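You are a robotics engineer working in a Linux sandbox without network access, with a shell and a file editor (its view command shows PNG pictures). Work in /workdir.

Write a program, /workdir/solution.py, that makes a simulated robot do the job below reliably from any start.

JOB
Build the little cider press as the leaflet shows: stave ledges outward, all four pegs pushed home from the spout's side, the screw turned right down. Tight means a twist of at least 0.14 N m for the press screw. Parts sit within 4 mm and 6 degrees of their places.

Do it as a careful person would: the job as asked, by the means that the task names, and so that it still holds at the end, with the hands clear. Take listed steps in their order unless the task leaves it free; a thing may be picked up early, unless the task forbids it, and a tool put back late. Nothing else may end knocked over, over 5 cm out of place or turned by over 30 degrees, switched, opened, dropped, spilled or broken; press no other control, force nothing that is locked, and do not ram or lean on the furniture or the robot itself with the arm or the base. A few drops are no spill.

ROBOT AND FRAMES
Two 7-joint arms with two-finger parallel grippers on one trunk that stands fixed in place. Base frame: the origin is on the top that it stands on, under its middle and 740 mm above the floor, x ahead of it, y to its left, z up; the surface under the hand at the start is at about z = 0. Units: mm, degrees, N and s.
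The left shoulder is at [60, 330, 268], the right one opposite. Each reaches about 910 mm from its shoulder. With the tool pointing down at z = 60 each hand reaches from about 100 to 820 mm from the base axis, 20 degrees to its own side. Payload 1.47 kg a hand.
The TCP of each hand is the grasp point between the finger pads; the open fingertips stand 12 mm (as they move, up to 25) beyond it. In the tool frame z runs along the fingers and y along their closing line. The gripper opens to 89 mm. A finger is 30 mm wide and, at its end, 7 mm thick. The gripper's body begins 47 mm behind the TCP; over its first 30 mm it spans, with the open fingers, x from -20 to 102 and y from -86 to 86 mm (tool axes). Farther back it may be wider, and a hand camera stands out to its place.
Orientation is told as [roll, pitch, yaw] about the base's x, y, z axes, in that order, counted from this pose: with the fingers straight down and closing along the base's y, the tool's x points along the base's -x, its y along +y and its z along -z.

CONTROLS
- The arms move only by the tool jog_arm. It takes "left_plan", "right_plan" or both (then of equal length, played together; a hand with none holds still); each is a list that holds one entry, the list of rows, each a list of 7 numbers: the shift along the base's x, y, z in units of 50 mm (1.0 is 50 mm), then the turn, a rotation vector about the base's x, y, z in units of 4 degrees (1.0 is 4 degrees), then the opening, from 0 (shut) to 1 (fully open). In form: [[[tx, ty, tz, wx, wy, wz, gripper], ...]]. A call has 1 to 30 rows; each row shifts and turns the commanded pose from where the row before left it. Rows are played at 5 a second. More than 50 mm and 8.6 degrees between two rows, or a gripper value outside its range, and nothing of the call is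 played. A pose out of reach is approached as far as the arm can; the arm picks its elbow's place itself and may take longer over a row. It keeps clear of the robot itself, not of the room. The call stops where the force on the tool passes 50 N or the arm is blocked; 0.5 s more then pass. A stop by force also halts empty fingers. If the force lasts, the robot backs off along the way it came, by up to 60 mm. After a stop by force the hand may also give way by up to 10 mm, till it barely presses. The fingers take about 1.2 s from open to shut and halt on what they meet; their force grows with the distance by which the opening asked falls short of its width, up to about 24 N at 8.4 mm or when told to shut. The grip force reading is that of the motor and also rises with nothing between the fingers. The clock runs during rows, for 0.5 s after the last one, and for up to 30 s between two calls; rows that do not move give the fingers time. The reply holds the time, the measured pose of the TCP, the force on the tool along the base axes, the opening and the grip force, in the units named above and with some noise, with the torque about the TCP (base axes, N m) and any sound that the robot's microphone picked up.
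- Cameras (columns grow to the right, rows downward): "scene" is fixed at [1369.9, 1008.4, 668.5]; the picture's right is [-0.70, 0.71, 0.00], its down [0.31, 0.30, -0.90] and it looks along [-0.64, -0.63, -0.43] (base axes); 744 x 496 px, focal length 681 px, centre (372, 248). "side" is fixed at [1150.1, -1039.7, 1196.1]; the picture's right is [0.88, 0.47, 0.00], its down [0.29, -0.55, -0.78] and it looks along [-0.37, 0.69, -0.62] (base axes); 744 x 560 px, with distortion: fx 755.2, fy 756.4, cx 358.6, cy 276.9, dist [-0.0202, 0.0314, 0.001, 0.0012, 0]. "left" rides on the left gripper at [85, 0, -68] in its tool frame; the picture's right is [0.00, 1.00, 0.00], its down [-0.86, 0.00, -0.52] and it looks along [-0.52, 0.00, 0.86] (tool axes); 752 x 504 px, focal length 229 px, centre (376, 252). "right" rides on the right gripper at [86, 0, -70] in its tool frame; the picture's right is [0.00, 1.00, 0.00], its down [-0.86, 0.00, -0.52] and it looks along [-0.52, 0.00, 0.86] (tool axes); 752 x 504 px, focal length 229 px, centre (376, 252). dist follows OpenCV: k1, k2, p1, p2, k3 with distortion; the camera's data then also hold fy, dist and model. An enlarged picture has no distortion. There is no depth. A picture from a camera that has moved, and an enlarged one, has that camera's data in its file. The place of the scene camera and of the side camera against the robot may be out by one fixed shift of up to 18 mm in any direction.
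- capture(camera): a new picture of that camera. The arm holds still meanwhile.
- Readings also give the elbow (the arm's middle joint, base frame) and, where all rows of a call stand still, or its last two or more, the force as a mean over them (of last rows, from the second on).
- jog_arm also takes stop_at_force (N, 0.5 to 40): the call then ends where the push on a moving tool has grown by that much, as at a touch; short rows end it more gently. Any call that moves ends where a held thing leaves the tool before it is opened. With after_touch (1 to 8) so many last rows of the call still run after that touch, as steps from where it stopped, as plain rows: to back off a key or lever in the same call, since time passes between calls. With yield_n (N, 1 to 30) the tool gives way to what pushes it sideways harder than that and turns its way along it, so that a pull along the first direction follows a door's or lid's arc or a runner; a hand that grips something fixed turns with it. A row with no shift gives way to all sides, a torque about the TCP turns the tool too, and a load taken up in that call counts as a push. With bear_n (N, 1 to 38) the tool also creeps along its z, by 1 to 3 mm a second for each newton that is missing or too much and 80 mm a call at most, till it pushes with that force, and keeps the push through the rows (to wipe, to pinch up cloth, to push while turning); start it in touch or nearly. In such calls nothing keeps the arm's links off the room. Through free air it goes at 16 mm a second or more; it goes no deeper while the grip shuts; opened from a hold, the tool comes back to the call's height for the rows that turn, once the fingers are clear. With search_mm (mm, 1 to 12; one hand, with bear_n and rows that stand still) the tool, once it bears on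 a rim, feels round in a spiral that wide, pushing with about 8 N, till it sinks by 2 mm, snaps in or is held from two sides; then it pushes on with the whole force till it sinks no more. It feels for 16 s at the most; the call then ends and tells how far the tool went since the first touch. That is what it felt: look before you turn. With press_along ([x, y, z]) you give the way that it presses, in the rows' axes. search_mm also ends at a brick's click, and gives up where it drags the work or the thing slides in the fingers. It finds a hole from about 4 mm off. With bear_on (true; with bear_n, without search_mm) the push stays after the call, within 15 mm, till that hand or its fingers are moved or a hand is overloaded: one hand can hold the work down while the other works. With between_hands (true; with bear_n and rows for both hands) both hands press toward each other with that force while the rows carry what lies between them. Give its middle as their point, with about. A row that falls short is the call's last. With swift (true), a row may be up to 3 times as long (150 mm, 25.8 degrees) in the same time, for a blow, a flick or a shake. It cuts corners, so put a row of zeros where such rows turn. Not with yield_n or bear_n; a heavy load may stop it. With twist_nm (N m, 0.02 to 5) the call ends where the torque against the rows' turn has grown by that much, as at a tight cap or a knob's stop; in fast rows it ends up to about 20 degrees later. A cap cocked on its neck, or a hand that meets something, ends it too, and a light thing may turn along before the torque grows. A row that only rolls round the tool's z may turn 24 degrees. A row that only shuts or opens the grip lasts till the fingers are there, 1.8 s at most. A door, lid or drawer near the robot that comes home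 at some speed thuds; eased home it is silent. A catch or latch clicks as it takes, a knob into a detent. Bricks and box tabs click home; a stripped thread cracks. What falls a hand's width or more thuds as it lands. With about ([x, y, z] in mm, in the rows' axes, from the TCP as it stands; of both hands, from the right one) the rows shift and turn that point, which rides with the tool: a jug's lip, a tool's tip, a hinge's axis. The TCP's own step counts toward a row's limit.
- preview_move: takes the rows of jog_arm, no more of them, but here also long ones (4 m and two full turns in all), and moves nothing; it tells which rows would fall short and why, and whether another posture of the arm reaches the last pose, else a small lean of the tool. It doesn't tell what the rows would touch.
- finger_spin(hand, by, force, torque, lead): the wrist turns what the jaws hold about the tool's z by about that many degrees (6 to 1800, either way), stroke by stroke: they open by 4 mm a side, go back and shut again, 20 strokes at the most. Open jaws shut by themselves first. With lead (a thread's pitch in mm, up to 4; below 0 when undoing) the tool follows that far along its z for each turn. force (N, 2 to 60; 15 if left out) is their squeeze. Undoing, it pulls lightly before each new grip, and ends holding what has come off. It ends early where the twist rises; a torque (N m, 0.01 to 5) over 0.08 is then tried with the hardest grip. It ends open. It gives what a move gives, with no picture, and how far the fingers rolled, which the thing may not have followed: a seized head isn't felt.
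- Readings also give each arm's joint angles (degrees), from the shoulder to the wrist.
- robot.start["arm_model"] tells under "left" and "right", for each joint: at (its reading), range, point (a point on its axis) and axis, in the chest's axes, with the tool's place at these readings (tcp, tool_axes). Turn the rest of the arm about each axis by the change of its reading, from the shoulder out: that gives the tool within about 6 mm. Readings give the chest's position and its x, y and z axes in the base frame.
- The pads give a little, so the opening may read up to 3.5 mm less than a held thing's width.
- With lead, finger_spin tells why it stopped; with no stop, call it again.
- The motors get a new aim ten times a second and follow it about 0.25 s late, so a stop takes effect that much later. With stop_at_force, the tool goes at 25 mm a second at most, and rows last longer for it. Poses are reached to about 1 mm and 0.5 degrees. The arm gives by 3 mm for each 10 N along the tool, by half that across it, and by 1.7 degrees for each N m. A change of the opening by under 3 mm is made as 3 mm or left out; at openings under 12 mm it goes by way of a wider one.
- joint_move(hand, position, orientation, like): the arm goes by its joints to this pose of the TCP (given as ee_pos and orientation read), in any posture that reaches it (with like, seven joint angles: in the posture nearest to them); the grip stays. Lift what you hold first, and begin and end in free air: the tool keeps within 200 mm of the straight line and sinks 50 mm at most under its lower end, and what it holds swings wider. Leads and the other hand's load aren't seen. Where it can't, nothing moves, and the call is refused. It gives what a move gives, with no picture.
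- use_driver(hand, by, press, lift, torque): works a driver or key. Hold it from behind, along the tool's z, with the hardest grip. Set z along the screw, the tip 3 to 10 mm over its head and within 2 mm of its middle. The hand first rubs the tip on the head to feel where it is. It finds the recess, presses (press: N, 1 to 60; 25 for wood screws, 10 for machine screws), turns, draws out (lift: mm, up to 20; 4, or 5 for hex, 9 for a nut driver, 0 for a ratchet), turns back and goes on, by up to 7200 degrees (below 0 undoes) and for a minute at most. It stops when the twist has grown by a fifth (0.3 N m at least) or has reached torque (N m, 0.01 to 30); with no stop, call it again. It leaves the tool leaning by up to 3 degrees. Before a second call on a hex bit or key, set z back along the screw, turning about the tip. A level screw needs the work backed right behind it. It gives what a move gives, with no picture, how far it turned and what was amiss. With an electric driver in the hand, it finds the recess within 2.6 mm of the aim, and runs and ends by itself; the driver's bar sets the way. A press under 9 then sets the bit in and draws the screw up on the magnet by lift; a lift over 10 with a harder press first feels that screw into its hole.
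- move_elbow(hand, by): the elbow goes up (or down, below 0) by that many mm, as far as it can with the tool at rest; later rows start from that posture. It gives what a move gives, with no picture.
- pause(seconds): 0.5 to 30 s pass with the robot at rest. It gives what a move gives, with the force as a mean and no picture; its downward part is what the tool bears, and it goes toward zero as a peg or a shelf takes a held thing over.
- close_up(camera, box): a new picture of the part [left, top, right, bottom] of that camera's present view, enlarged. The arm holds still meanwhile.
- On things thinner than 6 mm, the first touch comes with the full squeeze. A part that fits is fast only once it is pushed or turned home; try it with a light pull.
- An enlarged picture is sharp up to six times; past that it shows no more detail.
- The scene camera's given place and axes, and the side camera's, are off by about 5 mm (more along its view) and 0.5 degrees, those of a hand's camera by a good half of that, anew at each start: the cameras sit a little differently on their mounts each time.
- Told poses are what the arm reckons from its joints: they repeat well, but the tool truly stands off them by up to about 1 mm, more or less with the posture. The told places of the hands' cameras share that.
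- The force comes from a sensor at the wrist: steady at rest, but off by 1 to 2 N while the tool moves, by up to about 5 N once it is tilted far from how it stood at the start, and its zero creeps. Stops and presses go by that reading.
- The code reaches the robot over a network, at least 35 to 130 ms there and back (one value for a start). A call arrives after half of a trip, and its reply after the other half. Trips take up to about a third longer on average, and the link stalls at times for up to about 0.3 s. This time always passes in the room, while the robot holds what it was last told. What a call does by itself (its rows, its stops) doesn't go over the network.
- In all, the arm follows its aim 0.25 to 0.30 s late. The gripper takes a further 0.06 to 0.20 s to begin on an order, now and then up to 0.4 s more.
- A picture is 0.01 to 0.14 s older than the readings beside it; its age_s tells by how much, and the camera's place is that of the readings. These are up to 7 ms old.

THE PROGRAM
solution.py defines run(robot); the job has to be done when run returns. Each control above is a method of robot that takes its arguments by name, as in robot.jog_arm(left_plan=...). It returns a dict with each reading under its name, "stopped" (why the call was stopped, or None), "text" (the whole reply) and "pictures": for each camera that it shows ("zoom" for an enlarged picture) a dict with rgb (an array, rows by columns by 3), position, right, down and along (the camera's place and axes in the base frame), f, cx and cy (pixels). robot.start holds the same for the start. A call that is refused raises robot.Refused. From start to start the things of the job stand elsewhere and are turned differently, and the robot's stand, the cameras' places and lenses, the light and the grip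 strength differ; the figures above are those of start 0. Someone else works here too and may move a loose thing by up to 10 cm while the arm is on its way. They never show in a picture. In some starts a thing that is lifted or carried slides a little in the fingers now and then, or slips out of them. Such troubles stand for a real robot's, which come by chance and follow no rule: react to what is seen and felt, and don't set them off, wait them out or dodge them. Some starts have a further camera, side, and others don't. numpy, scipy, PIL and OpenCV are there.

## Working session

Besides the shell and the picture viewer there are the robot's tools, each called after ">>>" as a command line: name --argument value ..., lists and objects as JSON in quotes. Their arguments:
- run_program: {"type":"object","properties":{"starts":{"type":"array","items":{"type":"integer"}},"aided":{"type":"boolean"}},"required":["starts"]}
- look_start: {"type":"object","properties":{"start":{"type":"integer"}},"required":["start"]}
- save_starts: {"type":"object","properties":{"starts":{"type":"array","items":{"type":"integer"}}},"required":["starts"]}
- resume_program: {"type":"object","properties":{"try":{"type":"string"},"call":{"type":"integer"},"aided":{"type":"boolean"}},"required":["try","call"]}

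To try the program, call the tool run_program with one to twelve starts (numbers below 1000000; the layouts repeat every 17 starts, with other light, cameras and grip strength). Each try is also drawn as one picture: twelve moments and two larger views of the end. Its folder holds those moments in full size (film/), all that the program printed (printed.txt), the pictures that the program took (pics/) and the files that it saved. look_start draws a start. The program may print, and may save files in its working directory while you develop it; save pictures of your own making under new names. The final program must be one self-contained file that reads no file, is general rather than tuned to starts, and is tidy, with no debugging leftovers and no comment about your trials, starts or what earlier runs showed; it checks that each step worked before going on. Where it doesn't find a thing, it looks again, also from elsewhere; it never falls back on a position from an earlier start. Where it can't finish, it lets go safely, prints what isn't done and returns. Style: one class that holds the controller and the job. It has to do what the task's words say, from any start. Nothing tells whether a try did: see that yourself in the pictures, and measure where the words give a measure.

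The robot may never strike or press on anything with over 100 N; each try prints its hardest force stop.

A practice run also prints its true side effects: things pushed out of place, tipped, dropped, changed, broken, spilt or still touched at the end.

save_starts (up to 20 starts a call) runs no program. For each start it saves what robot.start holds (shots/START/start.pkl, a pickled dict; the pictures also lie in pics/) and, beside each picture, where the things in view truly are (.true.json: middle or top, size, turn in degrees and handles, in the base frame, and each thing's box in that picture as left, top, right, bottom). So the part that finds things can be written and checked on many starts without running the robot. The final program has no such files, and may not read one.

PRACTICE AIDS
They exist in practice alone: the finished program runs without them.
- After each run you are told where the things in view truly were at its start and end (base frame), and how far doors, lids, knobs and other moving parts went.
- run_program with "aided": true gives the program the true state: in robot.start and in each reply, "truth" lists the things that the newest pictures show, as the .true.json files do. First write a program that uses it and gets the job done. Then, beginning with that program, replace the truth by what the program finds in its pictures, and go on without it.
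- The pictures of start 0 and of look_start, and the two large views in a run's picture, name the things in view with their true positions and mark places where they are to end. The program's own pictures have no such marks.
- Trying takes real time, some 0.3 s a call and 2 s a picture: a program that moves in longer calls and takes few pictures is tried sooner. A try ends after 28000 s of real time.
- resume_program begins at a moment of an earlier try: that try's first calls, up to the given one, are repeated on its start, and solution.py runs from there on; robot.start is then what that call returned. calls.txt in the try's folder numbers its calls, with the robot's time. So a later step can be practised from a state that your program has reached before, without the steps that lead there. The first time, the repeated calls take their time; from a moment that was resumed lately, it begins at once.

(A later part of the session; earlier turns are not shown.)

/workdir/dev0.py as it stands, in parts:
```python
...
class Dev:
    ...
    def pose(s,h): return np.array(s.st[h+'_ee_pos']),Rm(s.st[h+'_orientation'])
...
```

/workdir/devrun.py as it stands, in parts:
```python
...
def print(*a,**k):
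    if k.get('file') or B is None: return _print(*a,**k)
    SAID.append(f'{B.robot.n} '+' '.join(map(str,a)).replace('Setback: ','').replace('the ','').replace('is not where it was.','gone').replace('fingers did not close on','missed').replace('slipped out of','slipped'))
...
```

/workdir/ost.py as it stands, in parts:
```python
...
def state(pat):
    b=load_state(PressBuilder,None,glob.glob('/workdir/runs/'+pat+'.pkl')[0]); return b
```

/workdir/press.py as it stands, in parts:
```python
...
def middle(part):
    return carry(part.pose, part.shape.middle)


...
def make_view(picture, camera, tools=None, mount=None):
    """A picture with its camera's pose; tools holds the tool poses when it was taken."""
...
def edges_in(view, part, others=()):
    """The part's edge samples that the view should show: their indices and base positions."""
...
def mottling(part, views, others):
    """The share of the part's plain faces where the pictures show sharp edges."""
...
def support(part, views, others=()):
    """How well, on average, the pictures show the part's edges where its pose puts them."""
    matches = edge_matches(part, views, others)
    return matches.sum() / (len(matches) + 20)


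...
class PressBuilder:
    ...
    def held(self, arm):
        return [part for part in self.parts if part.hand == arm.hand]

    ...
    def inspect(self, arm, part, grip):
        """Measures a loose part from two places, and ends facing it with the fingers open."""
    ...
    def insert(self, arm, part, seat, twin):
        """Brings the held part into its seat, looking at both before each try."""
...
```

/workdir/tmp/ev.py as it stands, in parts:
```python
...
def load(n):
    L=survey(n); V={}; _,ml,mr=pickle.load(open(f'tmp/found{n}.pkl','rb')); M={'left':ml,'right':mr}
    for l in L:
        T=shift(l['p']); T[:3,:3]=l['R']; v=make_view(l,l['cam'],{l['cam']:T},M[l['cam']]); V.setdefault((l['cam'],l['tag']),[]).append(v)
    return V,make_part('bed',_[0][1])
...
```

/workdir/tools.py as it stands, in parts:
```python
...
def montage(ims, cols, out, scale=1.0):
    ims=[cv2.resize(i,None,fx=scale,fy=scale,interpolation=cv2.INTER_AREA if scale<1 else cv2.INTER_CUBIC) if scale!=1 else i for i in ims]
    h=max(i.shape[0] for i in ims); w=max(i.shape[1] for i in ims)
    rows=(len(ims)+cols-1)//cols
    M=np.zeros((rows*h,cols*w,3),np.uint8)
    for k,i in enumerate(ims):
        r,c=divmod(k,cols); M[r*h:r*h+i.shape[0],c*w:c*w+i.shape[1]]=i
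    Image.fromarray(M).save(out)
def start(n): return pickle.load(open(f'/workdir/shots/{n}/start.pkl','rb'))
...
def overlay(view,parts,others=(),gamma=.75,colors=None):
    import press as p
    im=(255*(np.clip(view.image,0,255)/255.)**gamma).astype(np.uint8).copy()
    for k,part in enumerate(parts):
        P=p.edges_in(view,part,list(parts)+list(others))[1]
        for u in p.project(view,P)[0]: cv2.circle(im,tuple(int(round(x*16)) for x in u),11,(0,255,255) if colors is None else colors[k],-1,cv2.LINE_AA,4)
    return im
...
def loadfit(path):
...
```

```bash
cd /workdir && cat devrun.py dev.py ost.py lg lx cfg.json; ./lg 029_start11 590 640 200
```

```text
B=None; SAID=[]; _print=print
def print(*a,**k):
    if k.get('file') or B is None: return _print(*a,**k)
    SAID.append(f'{B.robot.n} '+' '.join(map(str,a)).replace('Setback: ','').replace('the ','').replace('is not where it was.','gone').replace('fingers did not close on','missed').replace('slipped out of','slipped'))
def say(b,*a): L(b.robot.n,*a)
def L(*a): print('#',*a,file=B.robot.log,flush=True)
def snap(views,parts,others,who):
    keep(B,views,([(p.name,a,p.hand,p.pose.copy()) for p,a in parts],[pack(o) for o in others]),who)
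    L(' fit',who,*[f"{p.name} {dif(a,p.pose)} s{'/'.join(f'{support(p,[v],list(others)):.2f}' for v in views)}" for p,a in parts])
_bl=best_lookalike
def best_lookalike(part,views,others,*a):
    r=_bl(part,views,others,*a); part.support=r; return r
_me=measure
def measure(part,views,others,rng):
    a=part.pose; r=_me(part,views,others,rng); snap(views,[(part,a)],others,'inspect'); return r
_bo=best_of
def best_of(part,*a):
    r=_bo(part,*a); part.fitted=part.pose; return r
import contextlib
@contextlib.contextmanager
def zooms(s):
    V=[]; zm=s.zoom; own='zoom' in s.__dict__; s.zoom=lambda *x:(V.append(zm(*x)),V[-1])[1]
    try: yield V
    finally:
        if own: s.zoom=zm
        else: del s.zoom
class Dev(PressBuilder):
    def inspect(s,arm,part,grip):
        L('inspect',part.name,eul(part.pose),arm.hand,'grip',eul(grip.pose),grip.width); return super().inspect(arm,part,grip)
    def measure_held(s,arm,part,guides):
        t=time.time()
        with zooms(s) as V: super().measure_held(arm,part,guides)
        keep(s,V,([(part.name,part.gripped,part.hand,part.pose.copy())],[pack(o) for o in s.blockers(arm)]),'held')
        D=part.pose@inverse(part.gripped)
        L(' fit held',part.name,dif(shift(14*Z),D@shift(14*Z)),'s'+'/'.join(f'{support(part,[v],s.blockers(arm)):.2f}' for v in V),f'{time.time()-t:.0f}s')
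    def measure_guides(s,arm,guides,views):
        a=[g.pose for g in guides]
        try: super().measure_guides(arm,guides,views)
        finally:
            if guides: L(' fit guide',guides[0].name,dif(a[0],guides[0].pose),f'{support(guides[0],views,s.blockers(arm)):.2f}')
    def enter(s,arm,part,seat,twin,tip):
        r=super().enter(arm,part,seat,twin,tip); L(' enter',r,dif(s.seated(seat,seat.short,twin),s.tool(arm)@part.pose)); return r
    def calibrate_scene(s,bed):
        with zooms(s) as V: super().calibrate_scene(bed)
        V[0].pose=s.scene.pose; snap(V,[(bed,bed.pose)],[],'scene'); L(' scene',dif(s.scene.told,s.scene.pose))
    def sits(s,arm,part,seat):
        a=part.pose
        with zooms(s) as V: r=super().sits(arm,part,seat)
        q=changed(part,pose=part.fitted); O=[o for o in s.blockers(arm) if o is not part]
        snap(V,[(q,a)],O,'sits'); L(' sits',r,'short',round(s.shortfall(q,seat),1) if seat.host else dif(s.seated(seat),q.pose)); return r
    def swing(s,arm,poses):
        r=super().swing(arm,poses)
        if not r: L(' no swing',arm.hand,eul(arm.aim),eul(poses[0]))
        return r
    def put(s,c,part):
        L('put',part.name,c.arm.hand,'cost',round(c.cost,1),[i for i,x in enumerate(SEATS) if x is c.seat] or eul(c.seat.pose)); super().put(c,part)
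    def survey_again(s,spot):
        if s.robot.n-s.n0>CFG.get('calls',1100): raise RuntimeError('out of calls')
        t=time.time(); old=list(s.parts); super().survey_again(spot)
        say(s,'survey_again',spot.round(),'new',[(p.name,eul(p.pose),round(getattr(p,'support',-1),2)) for p in s.parts if not any(p is o for o in old)],'missing',s.missing_parts(),round(time.time()-t))
    def scan(s,arm,position):
        sc=super().scan(arm,position); keep(s,sc.views,([],[pack(p) for p in s.parts]),'scan'); return sc
    def set_aside(s,part,seats): say(s,'aside',part.name); super().set_aside(part,seats)
    def survey(s):
        t=time.time(); super().survey(); say(s,'survey',round(time.time()-t),s.missing_parts())
        for p in s.parts: L('  found',p.name,eul(p.pose),round(p.support,2))
    def work(s):
        save_state(s,[p.name for p in s.parts if p.seat][-1:])
        if sum(p.seat is not None for p in s.parts)>=CFG.get('parts',99) or s.robot.n-s.n0>CFG.get('calls',1100) or s.setbacks>CFG.get('setbacks',6): s.setbacks=99; return
        try: return super().work()
        except Exception as e: L('EXC',e); raise
if os.path.exists('/workdir/devx.py'): exec(open('/workdir/devx.py').read())
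def run(robot):
    global B
    t=time.time()
    if robot.start['clock']==0: B=Dev(Counted(robot))
    else: B=load_state(Dev,robot,CFG['state'])
    B.n0=B.robot.n
    try: B.build()
    except Exception: traceback.print_exc(limit=-3,file=sys.stdout)
    save_state(B,'end'); _print('; '.join(SAID)[-420:]); _print('placed',sum(p.seat is not None for p in B.parts),'real',round(time.time()-t))
# ---- development harness (appended to the program)
import pickle, os, sys, traceback, time, json, copy
import warnings; warnings.simplefilter('ignore')
np.set_printoptions(precision=2,suppress=True,linewidth=200)
CFG=json.load(open('/workdir/cfg.json'))
def eul(T): return np.round(T[:3,3],1).tolist(),np.round(Rotation.from_matrix(T[:3,:3]).as_euler('ZYX',degrees=True),1).tolist()
def dif(A,B):
    D=inverse(A)@B; return np.r_[D[:3,3],Rotation.from_matrix(D[:3,:3]).as_rotvec(degrees=True)].round(2)
class Counted:
    def __init__(s,r,n=0): s.r=r; s.n=n; s.start=r.start; s.Refused=r.Refused; s.log=open('log.txt','a'); s.tag=''
    def __getattr__(s,k):
        def f(**kw):
            s.n+=1
            try: out=getattr(s.r,k)(**kw)
            except s.Refused as e: s.n-=1; print(s.n,k,'REFUSED',e,{a:np.round(v,1).tolist() for a,v in kw.items() if a in('position','orientation','like')},file=s.log,flush=True); raise
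            h=kw.get('hand') or ('left' if 'left_plan' in kw else 'right')
            if 'clock' in out and h+'_ee_pos' in out:
                ex=[l[:170] for l in out['text'].split('\n') if not l.startswith(('left_','right_','clock','chest','left joints','right joints','stops so far'))]
                print(s.n,k[:5],h[0],out['clock'],out[h+'_ee_pos'],out[h+'_orientation'],'F',out.get(h+'_mean force',out[h+'_ft_force']),'T',out[h+'_ft_torque'],'g',out[h+'_finger_gap'],ex or '',file=s.log,flush=True)
            return out
        return f
SEATS=[s for v in STEPS.values() for s in v]
def say(b,*a): print(b.robot.n,*a); print('#',*a,file=b.robot.log,flush=True)
def save_state(b,tag):
    st={k:v for k,v in b.__dict__.items() if k not in('robot','parts','reading')}; st['scene']=SimpleNamespace(**{**vars(b.scene),'raw':None,'image':np.zeros((*b.scene.image.shape[:2],0))})
    st['parts']=[{**p.__dict__,'shape':None,'seat':next((i for i,s in enumerate(SEATS) if s is p.seat),None)} for p in b.parts]
    st['reading']={k:v for k,v in b.reading.items() if k!='pictures'}; st['n']=b.robot.n
    pickle.dump(st,open(f'state{b.robot.n}.pkl','wb')); print('#state',b.robot.n,tag,file=b.robot.log,flush=True)
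def load_state(cls,robot,path):
    st=pickle.load(open(path,'rb')); b=cls.__new__(cls); n=st.pop('n'); b.unsearched=[]; b.doubts=[]; b.surveyed=True; b.setbacks=0; b.most_home=0; b.__dict__.update(st); b.robot=Counted(robot,n) if robot else None
    b.parts=[SimpleNamespace(**{'home':p['seat'] is not None,'misses':[],**p,'shape':KINDS[p['name']].shape,'seat':None if p['seat'] is None else SEATS[p['seat']]}) for p in st['parts']]
    for a,o in itertools.permutations(b.arms.values()): a.body=body_around(a,o,PARKS[o.hand]); a.shunned=getattr(a,'shunned',[])
    for p in b.parts:
        if getattr(p,'gripped',None) is None: p.gripped=p.pose
        if p.seat and not p.seat.short: p.pose=b.seated(p.seat)
    return b
_fit=fit; FITS=[]
def keep(b,views,parts,tag):
    """store views and the state for offline study"""
    V=[{**v.__dict__,'image':cv2.imencode('.png',v.raw)[1],'raw':None} for v in views]
    pickle.dump((V,parts),open(f'fit{b.robot.n:04d}_{tag}.pkl','wb'))
_mv=make_view
def make_view(picture,*a,**k):
    v=_mv(picture,*a,**k); v.raw=np.asarray(picture['rgb'],np.uint8); return v
def pack(p): return (p.name,p.pose.copy(),p.hand)
class Dev(PressBuilder):
    pass
exec(open('/workdir/devrun.py').read())
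"""offline access to saved states"""
import glob,pickle
src=open('/workdir/press.py').read()+open('/workdir/dev.py').read()
exec(src)
def state(pat):
    b=load_state(PressBuilder,None,glob.glob('/workdir/runs/'+pat+'.pkl')[0]); return b
#!/bin/bash
# lg RUN FROM TO : compact call log
awk -v a=$2 -v b=$3 '/^[0-9]/{n=$1} n>=a&&n<=b' runs/$1*/log.txt | sed -e 's/np.float64//g' -e 's/jog_a //' -e 's/, /,/g' -e 's/the force on the tool changed by as much as was asked.*/F/' -e 's/stopped in row/row/' -e 's/ (right hand)//;s/ (left hand)//' -e 's/  */ /g' | cut -c1-${4:-170}
#!/bin/bash
# lx RUN N [before] [after]: comment lines around the Nth exception
grep "^#" runs/$1*/log.txt | grep -v "found\|fit guide" | sed -e 's/np.float64//g' -e 's/, /,/g' -e 's/  */ /g' | cut -c3-200 | awk -v n=$2 -v b=${3:-6} -v a=${4:-2} '{L[NR]=$0} /^EXC/{k++; if(k==n)m=NR} END{for(i=m-b;i<=m+a;i++) print L[i]}'
{"state":"/workdir/runs/027_start4/state404.pkl"}
590 l 1122.4 [486.6,313.9,180.4] [0.1,59.9,92.4] F [0.77,0.5,-0.34] T [-0.11,0.04,-0.15] g 39.1 
591 l 1124.4 [485.1,356.6,205.6] [0.1,59.9,92.5] F [0.62,0.4,-0.33] T [-0.13,0.02,-0.12] g 39.1 
# fit sits upright [ 0.22 0.05 0.42 -0.08 -0.03 -0.02] s0.68/0.34
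# sits True short 1.7
#state 593 ['hoop']
# inspect upright ([304.6,417.7,0.2],[149.9,-0.2,0.1]) left grip ([0.0,-8.2,164.2],[-90.0,30.0,180.0]) 36
594 l 1129.3 [485.0,356.8,209.7] [0.0,59.9,92.4] F [0.95,0.38,-0.64] T [-0.14,0.06,-0.17] g 44.4 
595 joint l 1133.4 [341.5,389.0,259.2] [0.0,-29.9,-120.2] F [0.5,0.1,-0.3] T [-0.05,0.05,-0.06] g 44.4 
596 l 1134.6 [341.7,389.0,259.3] [0.0,-29.9,-120.3] F [0.49,0.13,-0.29] T [-0.04,0.04,-0.06] g 44.4 
598 l 1136.4 [322.3,446.3,207.6] [0.0,-29.9,-120.3] F [0.43,0.25,-0.41] T [-0.04,0.04,-0.05] g 44.4 
# fit inspect upright [-0.79 -0.7 0.24 0.01 0.21 -0.56] s0.66/0.62
600 l 1137.8 [321.9,444.6,204.1] [0.0,-29.9,-120.8] F [0.37,0.19,-0.28] T [-0.06,0.03,-0.03] g 44.4 
601 l 1140.5 [309.9,424.6,165.1] [0.0,-29.9,-120.8] F [0.34,0.17,-0.29] T [-0.06,0.02,-0.04] g 44.4 
602 l 1142.1 [309.9,424.7,165.2] [0.0,-29.9,-120.8] F [0.27,0.28,-0.04] T [-0.03,0.02,-0.04] g 36.0 
603 l 1145.3 [310.1,424.5,210.1] [-0.2,-30.2,-120.7] F [0.35,0.13,-1.48] T [-0.05,0.04,-0.05] g 36.0 
# put upright left cost 4.8 [12]
# no swing left ([310.0,425.2,209.6],[59.3,30.1,-180.0]) ([504.2,63.8,256.6],[2.4,30.0,-180.0])
604 l 1149.9 [309.5,425.1,270.4] [-0.2,-30.2,-120.7] F [0.14,-0.01,-1.06] T [-0.05,0.04,-0.06] g 36.0 
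605 joint l 1151.5 [448.7,233.7,478.3] [0.0,0.0,166.1] F [0.3,0.5,-1.1] T [-0.09,0.04,-0.04] g 36.0 
606 l 1152.7 [448.0,234.6,478.0] [-0.1,0.0,166.1] F [0.4,0.5,-1.13] T [-0.08,0.07,-0.04] g 36.0 
607 joint l 1156.5 [504.1,63.4,330.3] [-0.1,-29.8,-177.8] F [0.4,0.0,-1.0] T [-0.01,-0.02,-0.03] g 36.0 
608 l 1158.3 [504.2,64.1,257.1] [-0.1,-29.8,-177.7] F [0.51,-0.17,-1.44] T [0.0,0.01,-0.05] g 36.0 
# fit guide bed [-0.69 -0.4 -0.05 -0. -0. -0.31] 0.43
# fit held upright [-0.51 0.21 0.24 0.17 -0.23 0.06] s0.56/0.54 3s
612 l 1160.5 [504.5,63.0,242.9] [-0.1,-29.8,-177.7] F [0.5,-0.2,0.1] T [-0.02,0.0,-0.03] g 36.0 ["row 5: F
613 l 1162.7 [504.0,63.6,264.4] [-0.1,-29.9,-177.7] F [0.33,-0.08,-1.36] T [0.0,0.0,-0.04] g 36.0 
614 l 1163.8 [504.0,63.8,256.2] [0.4,-29.6,-177.9] F [0.35,0.01,-1.4] T [-0.03,-0.04,-0.01] g 36.0 
# fit guide bed [-0.25 0.13 -0.21 -0. -0. -0.03] 0.43
# fit held upright [-0.57 0.28 0.52 0.19 -0.25 0.04] s0.57/0.54 2s
618 l 1166.0 [504.2,63.2,242.6] [0.4,-29.6,-178.0] F [0.3,-0.2,0.2] T [-0.03,-0.02,-0.03] g 36.0 ["row 5: F
619 l 1168.3 [504.4,63.7,264.8] [-0.1,-29.8,-177.7] F [0.36,-0.02,-1.36] T [-0.02,0.03,-0.03] g 36.0 
620 l 1169.4 [504.3,63.7,256.4] [-0.1,-29.8,-177.7] F [0.3,-0.2,-1.28] T [0.0,-0.03,-0.05] g 36.0 
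# fit guide bed [ 0.25 -0.04 0.46 -0. -0. 0.01] 0.43
# fit held upright [-0.53 0.22 -0.03 0.15 -0.21 0.06] s0.56/0.56 2s
624 l 1171.6 [504.8,63.6,243.0] [-0.1,-29.8,-177.7] F [0.3,-0.4,0.3] T [-0.01,-0.04,-0.04] g 36.0 ["row 5: F
625 l 1173.8 [503.8,63.2,264.8] [0.2,-30.1,-177.9] F [0.19,-0.02,-1.19] T [-0.01,-0.02,-0.04] g 36.0 
626 l 1175.0 [504.0,63.3,256.7] [0.2,-30.1,-177.9] F [0.31,-0.06,-1.3] T [-0.02,-0.04,-0.02] g 36.0 
# fit guide bed [-0.33 -0.08 -0.24 -0. -0. 0.01] 0.43
# fit held upright [-0.61 0.2 0.28 0.16 -0.25 0.06] s0.55/0.52 11s
630 l 1185.4 [503.9,62.9,242.6] [0.2,-30.1,-177.9] F [0.4,-0.3,0.3] T [-0.02,0.01,-0.03] g 36.0 ["row 5: F
631 l 1187.7 [504.6,64.1,264.2] [-0.1,-29.7,-177.7] F [0.23,-0.17,-1.23] T [0.01,-0.02,-0.05] g 36.0 
632 l 1188.8 [504.5,63.8,256.7] [-0.1,-29.7,-177.7] F [0.45,-0.05,-1.17] T [-0.02,-0.01,-0.04] g 36.0 
# fit guide bed [ 0.41 -0.05 0.13 0. -0. -0.01] 0.43
# fit held upright [-0.36 0.24 -0.17 0.14 -0.32 0.03] s0.58/0.47 15s
636 l 1199.6 [504.5,63.5,242.7] [0.0,-29.7,-177.7] F [0.4,-0.2,0.1] T [-0.04,-0.04,-0.03] g 36.0 ["row 5: F
637 l 1201.8 [504.3,63.5,264.8] [-0.1,-29.6,-178.2] F [0.4,0.12,-1.26] T [-0.02,0.01,-0.04] g 36.0 
638 l 1203.0 [504.5,63.6,256.7] [-0.1,-29.6,-178.2] F [0.31,-0.11,-1.26] T [-0.01,-0.04,-0.03] g 36.0 
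# fit guide bed [-0.2 0.11 -0.01 -0. -0. 0.01] 0.43
# fit held upright [-0.65 0.3 0.16 0.19 -0.23 0.04] s0.56/0.52 14s
```

```bash
cd /workdir && cat show.py; ls runs/029_start11/fit06* | head; ./p show.py '029_start11/fit0611*' '029_start11/fit0617*'
```

```text
from tools import *
from press import *
import sys
ims=[]
for f in sys.argv[1:]:
    V,P,O=loadfit(f); ims+=[overlay(V[-1],P,O)]
montage(ims,3 if len(ims)>4 else 2,'tmp/m1.png',.58 if len(ims)>4 else .7)
runs/029_start11/fit0611_held.pkl
runs/029_start11/fit0617_held.pkl
runs/029_start11/fit0623_held.pkl
runs/029_start11/fit0629_held.pkl
runs/029_start11/fit0635_held.pkl
runs/029_start11/fit0641_held.pkl
runs/029_start11/fit0647_held.pkl
runs/029_start11/fit0653_held.pkl
runs/029_start11/fit0659_held.pkl
runs/029_start11/fit0665_held.pkl
```

```bash
cd /workdir && cat tools.py | head -60; cat > tmp/v1.py <<'E'
import sys; sys.path.insert(0,'/workdir')
from tools import *
from press import *
V,P,O=loadfit('029_start11/fit0611*')
montage([overlay(V[0],P,O),V[1].image.astype(np.uint8)],2,'tmp/m1.png',.8)
E
./p tmp/v1.py
```

```text
import numpy as np, cv2, pickle, json, glob, os
from PIL import Image
def montage(ims, cols, out, scale=1.0):
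    ims=[cv2.resize(i,None,fx=scale,fy=scale,interpolation=cv2.INTER_AREA if scale<1 else cv2.INTER_CUBIC) if scale!=1 else i for i in ims]
    h=max(i.shape[0] for i in ims); w=max(i.shape[1] for i in ims)
    rows=(len(ims)+cols-1)//cols
    M=np.zeros((rows*h,cols*w,3),np.uint8)
    for k,i in enumerate(ims):
        r,c=divmod(k,cols); M[r*h:r*h+i.shape[0],c*w:c*w+i.shape[1]]=i
    Image.fromarray(M).save(out)
def start(n): return pickle.load(open(f'/workdir/shots/{n}/start.pkl','rb'))
def survey(n):
    L=pickle.load(open(glob.glob(f'/workdir/runs/01[01]_start{34+n}/log.pkl')[0],'rb'))
    for l in L: l['rgb']=cv2.imdecode(l['rgb'],1)
    return L
def truth(n):
    T={}
    for f in glob.glob(f'/workdir/shots/{n%17}/pics/*.true.json'):
        for t in json.load(open(f))['things']: T[(t['name'],tuple(t['centre']))]=t
    return list(T.values())
def overlay(view,parts,others=(),gamma=.75,colors=None):
    import press as p
    im=(255*(np.clip(view.image,0,255)/255.)**gamma).astype(np.uint8).copy()
    for k,part in enumerate(parts):
        P=p.edges_in(view,part,list(parts)+list(others))[1]
        for u in p.project(view,P)[0]: cv2.circle(im,tuple(int(round(x*16)) for x in u),11,(0,255,255) if colors is None else colors[k],-1,cv2.LINE_AA,4)
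    return im
def heat(z): return np.ascontiguousarray(cv2.applyColorMap(np.clip((z+15)*255/140,0,255).astype(np.uint8),cv2.COLORMAP_TURBO)[...,::-1])
def loadfit(path):
    import press as p
    from types import SimpleNamespace as NS
    V,(P,O)=pickle.load(open(glob.glob('/workdir/runs/'+path)[0],'rb'))
    views=[NS(**{**v,'image':cv2.GaussianBlur(cv2.imdecode(v['image'],1).astype(np.float32),(0,0),.7)}) for v in V]
    def mk(name,pose,hand):
        q=p.make_part(name,pose,p.FINGERS[1 if pose[1,3]>0 else -1] if name=='finger' else None); q.hand=hand; return q
    parts=[mk(n,b,h) for n,a,h,b in P]
    for q,x in zip(parts,P): q.before=x[1]
    others=[mk(*o) for o in O if not any(o[0]==q.name and np.allclose(o[1],q.pose) for q in parts)]
    return views,parts,others
```

View /workdir/tmp/m1.png

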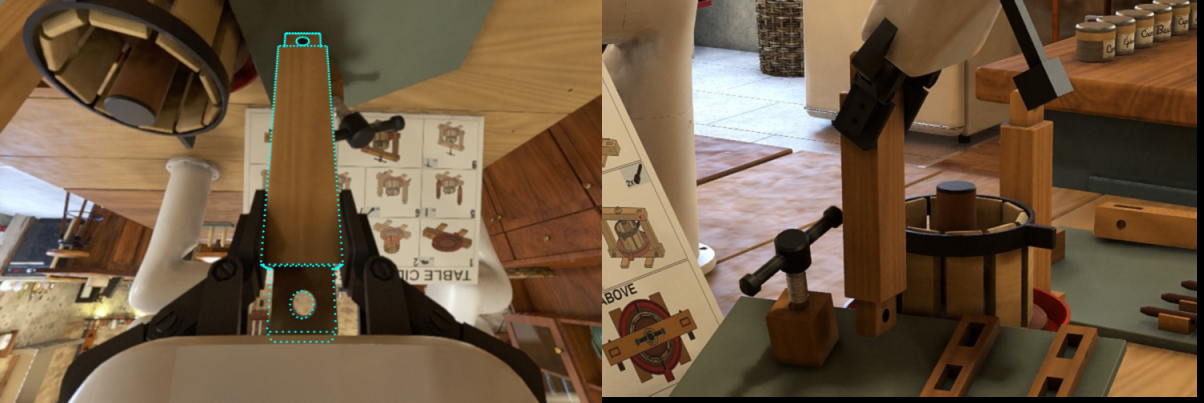

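```bash
cd /workdir && ls runs/029_start13/ | grep -i "fit06[5-9]\|fit07[0-2]\|png\|film" | head -20; ls runs/029_start13/film | head -20; ./lg 029_start13 672 700 150
```

```text
film
film.png
fit0653_inspect.pkl
fit0663_held.pkl
fit0672_sits.pkl
fit0678_inspect.pkl
fit0698_scan.pkl
00_0s.png
01_40s.png
02_90s.png
03_159s.png
04_230s.png
05_325s.png
06_501s.png
07_747s.png
08_957s.png
09_1176s.png
10_1464s.png
11_1638s.png
673 r 1561.2 [424.4,61.0,270.3] [0.1,60.4,-176.9] F [-0.94,-0.52,1.46] T [-0.05,0.14,0.05] g 38.4 
674 joint r 1565.9 [410.5,283.1,270.1] [0.0,30.0,-51.7] F [-0.9,-0.1,0.0] T [0.0,-0.17,-0.1] g 38.4 
675 r 1567.8 [420.7,300.3,200.5] [0.0,30.0,-51.7] F [-0.92,-0.01,-0.22] T [0.0,-0.17,-0.11] g 38.4 
677 r 1569.9 [345.3,322.8,209.4] [0.0,30.0,-51.7] F [-0.98,-0.4,0.04] T [0.06,-0.14,-0.11] g 38.4 
# fit inspect upright [-0.61 0.48 -1.23 -0.06 0.02 -0.26] s0.64/0.62
679 r 1571.5 [344.1,325.8,203.3] [0.0,30.0,-51.7] F [-0.77,0.04,-0.01] T [-0.01,-0.16,-0.09] g 38.4 
680 r 1574.6 [330.8,344.3,164.3] [0.0,30.0,-51.7] F [-0.79,-0.08,-0.09] T [0.01,-0.16,-0.11] g 38.4 
681 r 1576.3 [330.8,344.3,164.6] [0.0,30.0,-51.7] F [-0.88,-0.11,0.11] T [0.03,-0.16,-0.09] g 30.1 
682 r 1579.7 [330.0,343.8,209.7] [0.0,29.9,-51.7] F [-0.75,-0.29,-1.42] T [0.03,-0.14,-0.1] g 30.1 
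# put upright right cost 3.0 [13]
683 r 1582.0 [330.1,343.8,240.1] [0.0,29.9,-51.7] F [-0.71,-0.32,-1.17] T [0.01,-0.12,-0.09] g 30.1 
684 joint r 1583.4 [470.6,292.7,257.2] [0.0,29.9,-86.6] F [-0.9,-0.3,-0.5] T [-0.07,-0.14,-0.13] g 30.1 
685 r 1584.7 [470.5,292.8,257.8] [0.1,30.0,-86.4] F [-0.69,-0.24,-0.98] T [-0.05,-0.12,-0.11] g 30.1 
687 r 1587.7 [470.2,292.1,299.5] [0.1,30.0,-86.5] F [-0.75,-0.36,-0.56] T [-0.03,-0.14,-0.12] g 30.1 
688 joint r 1590.8 [343.5,104.5,328.4] [0.2,12.2,-179.8] F [-0.7,0.1,-0.8] T [-0.03,-0.1,0.0] g 30.1 
689 r 1592.1 [343.7,104.8,328.4] [0.1,12.2,-179.8] F [-0.79,0.08,-0.85] T [-0.02,-0.1,0.01] g 30.1 
691 r 1593.5 [373.6,104.6,328.8] [-0.1,11.8,179.8] F [-0.74,0.04,-0.98] T [0.01,-0.12,0.01] g 30.1 
693 r 1595.0 [343.7,135.0,328.5] [0.0,11.8,179.9] F [-1.15,-0.05,-0.64] T [-0.02,-0.08,0.0] g 30.1 
695 r 1596.5 [313.9,104.2,328.3] [0.0,11.8,179.8] F [-1.28,-0.43,-1.33] T [-0.03,-0.12,0.0] g 30.1 
697 r 1598.0 [343.8,74.4,328.8] [0.0,11.9,179.9] F [-0.46,-0.45,-0.95] T [-0.05,-0.11,-0.01] g 30.1 
# survey_again [476. 182. 2.] new [] missing {} 14
# fit guide bed [-0.24 0.77 0.1 -0. 0. 0.65] 0.26
# EXC the bed is not where it was
#state 698 ['stave']
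# aside upright
# EXC there is no room for the upright
#state 698 ['stave']
# aside upright
# EXC there is no room for the upright
#state 698 ['stave']
# aside upright
# EXC there is no room for the upright
#state 698 ['stave']
# aside upright
# EXC there is no room for the upright
#state 698 ['stave']
# aside upright
# EXC there is no room for the upright
#state 698 ['stave']
# aside upright
# EXC there is no room for the upright
#state 698 ['stave']
# aside upright
# EXC there is no room for the upright
#state 698 ['stave']
# aside upright
# EXC there is no room for the upright
#state 698 ['stave']
# aside upright
# EXC there is no room for the upright
#state 698 ['stave']
# aside upright
# EXC there is no room for the upright
#state 698 ['stave']
# aside upright
# EXC there is no room for the upright
#state 698 ['stave']
# aside upright
# EXC there is no room for the upright
#state 698 ['stave']
# aside upright
# EXC there is no room for the upright
# aside upright
699 r 1627.9 [344.0,74.7,162.4] [-0.1,12.0,179.8] F [0.0,0.1,0.6] T [0.02,-0.16,0.01] g 30.1 ["row 18: F
700 r 1629.6 [344.1,74.8,162.3] [-0.1,11.9,179.8] F [-0.54,-0.01,0.47] T [-0.01,-0.08,0.02] g 39.7 
```

```bash
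cd /workdir && cat > tmp/v1.py <<'E'
import sys; sys.path.insert(0,'/workdir')
from tools import *
from press import *
V,P,O=loadfit('029_start13/fit0698*')
im=np.array(Image.open('runs/029_start13/film/10_1464s.png').convert('RGB'))
montage([overlay(V[0],O),cv2.resize(im,(752,504))],2,'tmp/m1.png',.9)
E
./p tmp/v1.py
```

```text
(no output)
```

View /workdir/tmp/m1.png

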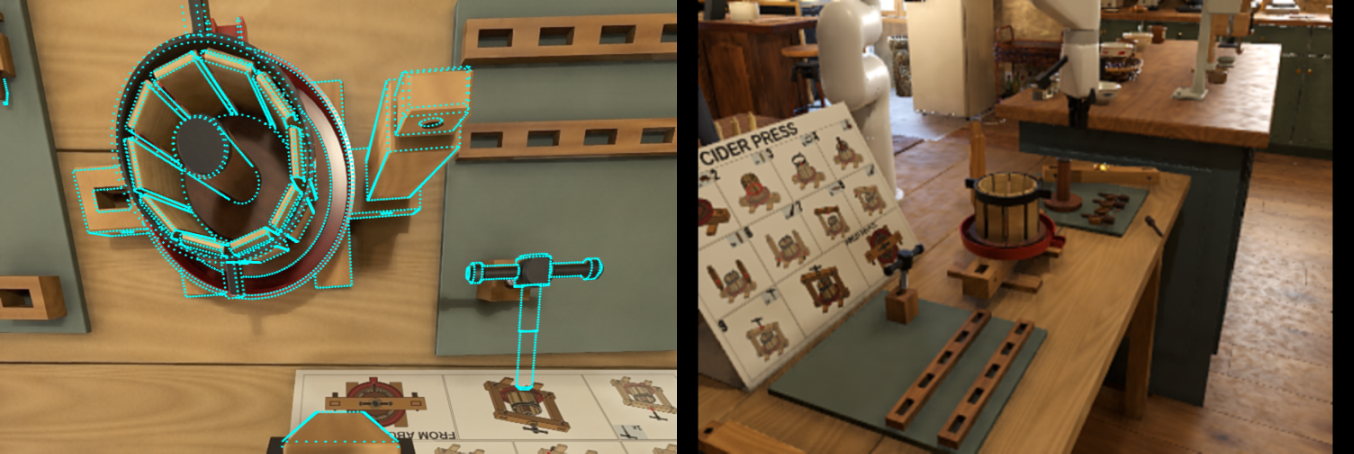

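```bash
cd /workdir && cat ed.py build.py; cat > tmp/mo.py <<'E'
import sys; sys.path.insert(0,'/workdir')
from tools import *
from press import *
import glob
L=['029_start11/fit0455','029_start11/fit0460','029_start13/fit0507','029_start13/fit0513','029_start13/fit0519','029_start6/fit0187','029_start13/fit0541','029_start13/fit0550']
for f in sorted(glob.glob('runs/02[6-9]*/fit*inspect.pkl')):
    V,(P,O)=pickle.load(open(f,'rb'))
    if P[0][0]!='stave' or P[0][3][2,2]>0.9: continue
    V,P,O=loadfit(f[5:])
    print(f[5:30],middle(P[0]).round(),round(P[0].pose[2,2],2),'s',round(support(P[0],V,O),2),'m',round(mottling(P[0],V,O),2))
E
./p build.py; ./p tmp/mo.py | head -60
```

```text
"""tiny editing helpers: from ed import *; f('src/e_job.py'); rep(a,b); method(name,new); save()"""
import re
S={}
def f(path):
    save(); S['p']=path; S['s']=open(path).read()
def save():
    if S: open(S['p'],'w').write(S['s'])
def rep(a,b):
    assert S['s'].count(a)==1,(S['s'].count(a),a)
    S['s']=S['s'].replace(a,b)
def method(name,new):
    s=S['s']; m=re.search(r'    def '+name+r'\(.*?(?=\n    def |\n    # -----|\n\ndef |\Z)',s,re.S); assert m,name
    S['s']=s[:m.start()]+(new.strip('\n')+'\n' if new else '')+s[m.end()+(0 if new else 1):]
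def func(name,new):
    s=S['s']; m=re.search(r'^def '+name+r'\(.*?(?=\n\n\n|\Z)',s,re.S|re.M); assert m,name
    S['s']=s[:m.start()]+new.strip('\n')+('\n' if m.end()==len(s) else '')+s[m.end()+(0 if new else 3):]
import glob,sys
text=''.join(open(f).read() for f in sorted(glob.glob('/workdir/src/[a-y]_*.py')))
open('/workdir/press.py','w').write(text)
if len(sys.argv)>1:
    open('/workdir/solution.py','w').write(text if sys.argv[1]=='final' else text+'\n\n'+open('/workdir/'+sys.argv[1]).read())
027_start15/fit0337_inspe [296. 176.  -3.] 0.03 s 0.35 m 0.05
029_start11/fit0455_inspe [529. -92.  16.] -0.0 s 0.57 m 0.36
029_start11/fit0460_inspe [529. -92.  15.] 0.0 s 0.61 m 0.42
029_start13/fit0507_inspe [ 528. -136.   16.] 0.0 s 0.59 m 0.3
029_start13/fit0513_inspe [ 528. -132.   14.] 0.0 s 0.59 m 0.36
029_start13/fit0519_inspe [ 528. -136.   16.] -0.01 s 0.58 m 0.32
029_start13/fit0541_inspe [ 553. -123.   28.] -0.01 s 0.72 m 0.0
029_start13/fit0550_inspe [ 553. -123.   28.] -0.01 s 0.69 m 0.0
029_start6/fit0187_inspec [ 611. -193.   16.] -0.01 s 0.53 m 0.34
```

```bash
cd /workdir && cat > tmp/ol.py <<'E'
import sys; sys.path.insert(0,'/workdir')
from tools import *
from press import *
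import glob,collections
R=collections.defaultdict(list)
st=start(0); 
for f in sorted(glob.glob('runs/029*[4789]/fit*held.pkl')+glob.glob('runs/029*1[345]/fit*held.pkl')):
    V,(P,O)=pickle.load(open(f,'rb'))
    if P[0][0]=='stave' and len(R['stave'])>25: continue
    V,P,O=loadfit(f[5:]); v=V[0]; hand=P[0].hand
    cam=make_view(st['pictures'][hand],hand)
    view=SimpleNamespace(pose=v.pose,lens=cam.lens,image=cam.image,tools=v.tools)
    z=v.tools[hand][2,3]
    g='upright' if P[0].name=='beam' else 'beam' if P[0].name=='screw' or (P[0].name=='peg' and z>150) else 'bed'
    R[P[0].name+('_'+g if P[0].name=='peg' else '')].append(min(len(edges_in(view,o,O+P)[0]) for o in O if o.name==g))
for k,v in R.items(): print(k,v)
from ost import *
b=state('029_start13/state698'); print([ (p.name,p.seat is not None) for p in b.parts if not p.seat])
E
./p tmp/ol.py | head -60
```

```text
stave [1059, 1029, 1060, 1051, 975, 1001, 839, 751, 769, 866, 844, 821, 824, 1062, 1062, 1013, 1013, 1054, 1054, 972, 972, 1003, 1003, 832, 832, 795]
hoop [832, 503, 503, 522, 829, 808, 830, 831]
plate [691, 679, 679, 540, 537, 586, 666, 673]
upright [440, 157, 157, 654, 654, 655, 655, 665, 665, 607, 607, 280, 433, 437, 95, 264, 510, 496, 68, 443, 253, 506, 520, 114]
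peg_bed [801, 801, 777, 777, 794, 797, 798, 800, 786, 452, 820, 791, 0, 805, 776, 825, 776, 0, 823, 806]
beam [264, 264, 255, 224, 290, 213, 224]
peg_beam [495, 495, 471, 471, 491, 476, 482, 466, 70, 465, 472, 459, 480, 463, 468]
screw [263, 263, 268, 253, 260, 266, 265]
[('bed', False), ('beam', False), ('upright', False), ('stave', False), ('peg', False), ('peg', False), ('peg', False), ('peg', False), ('screw', False)]
```

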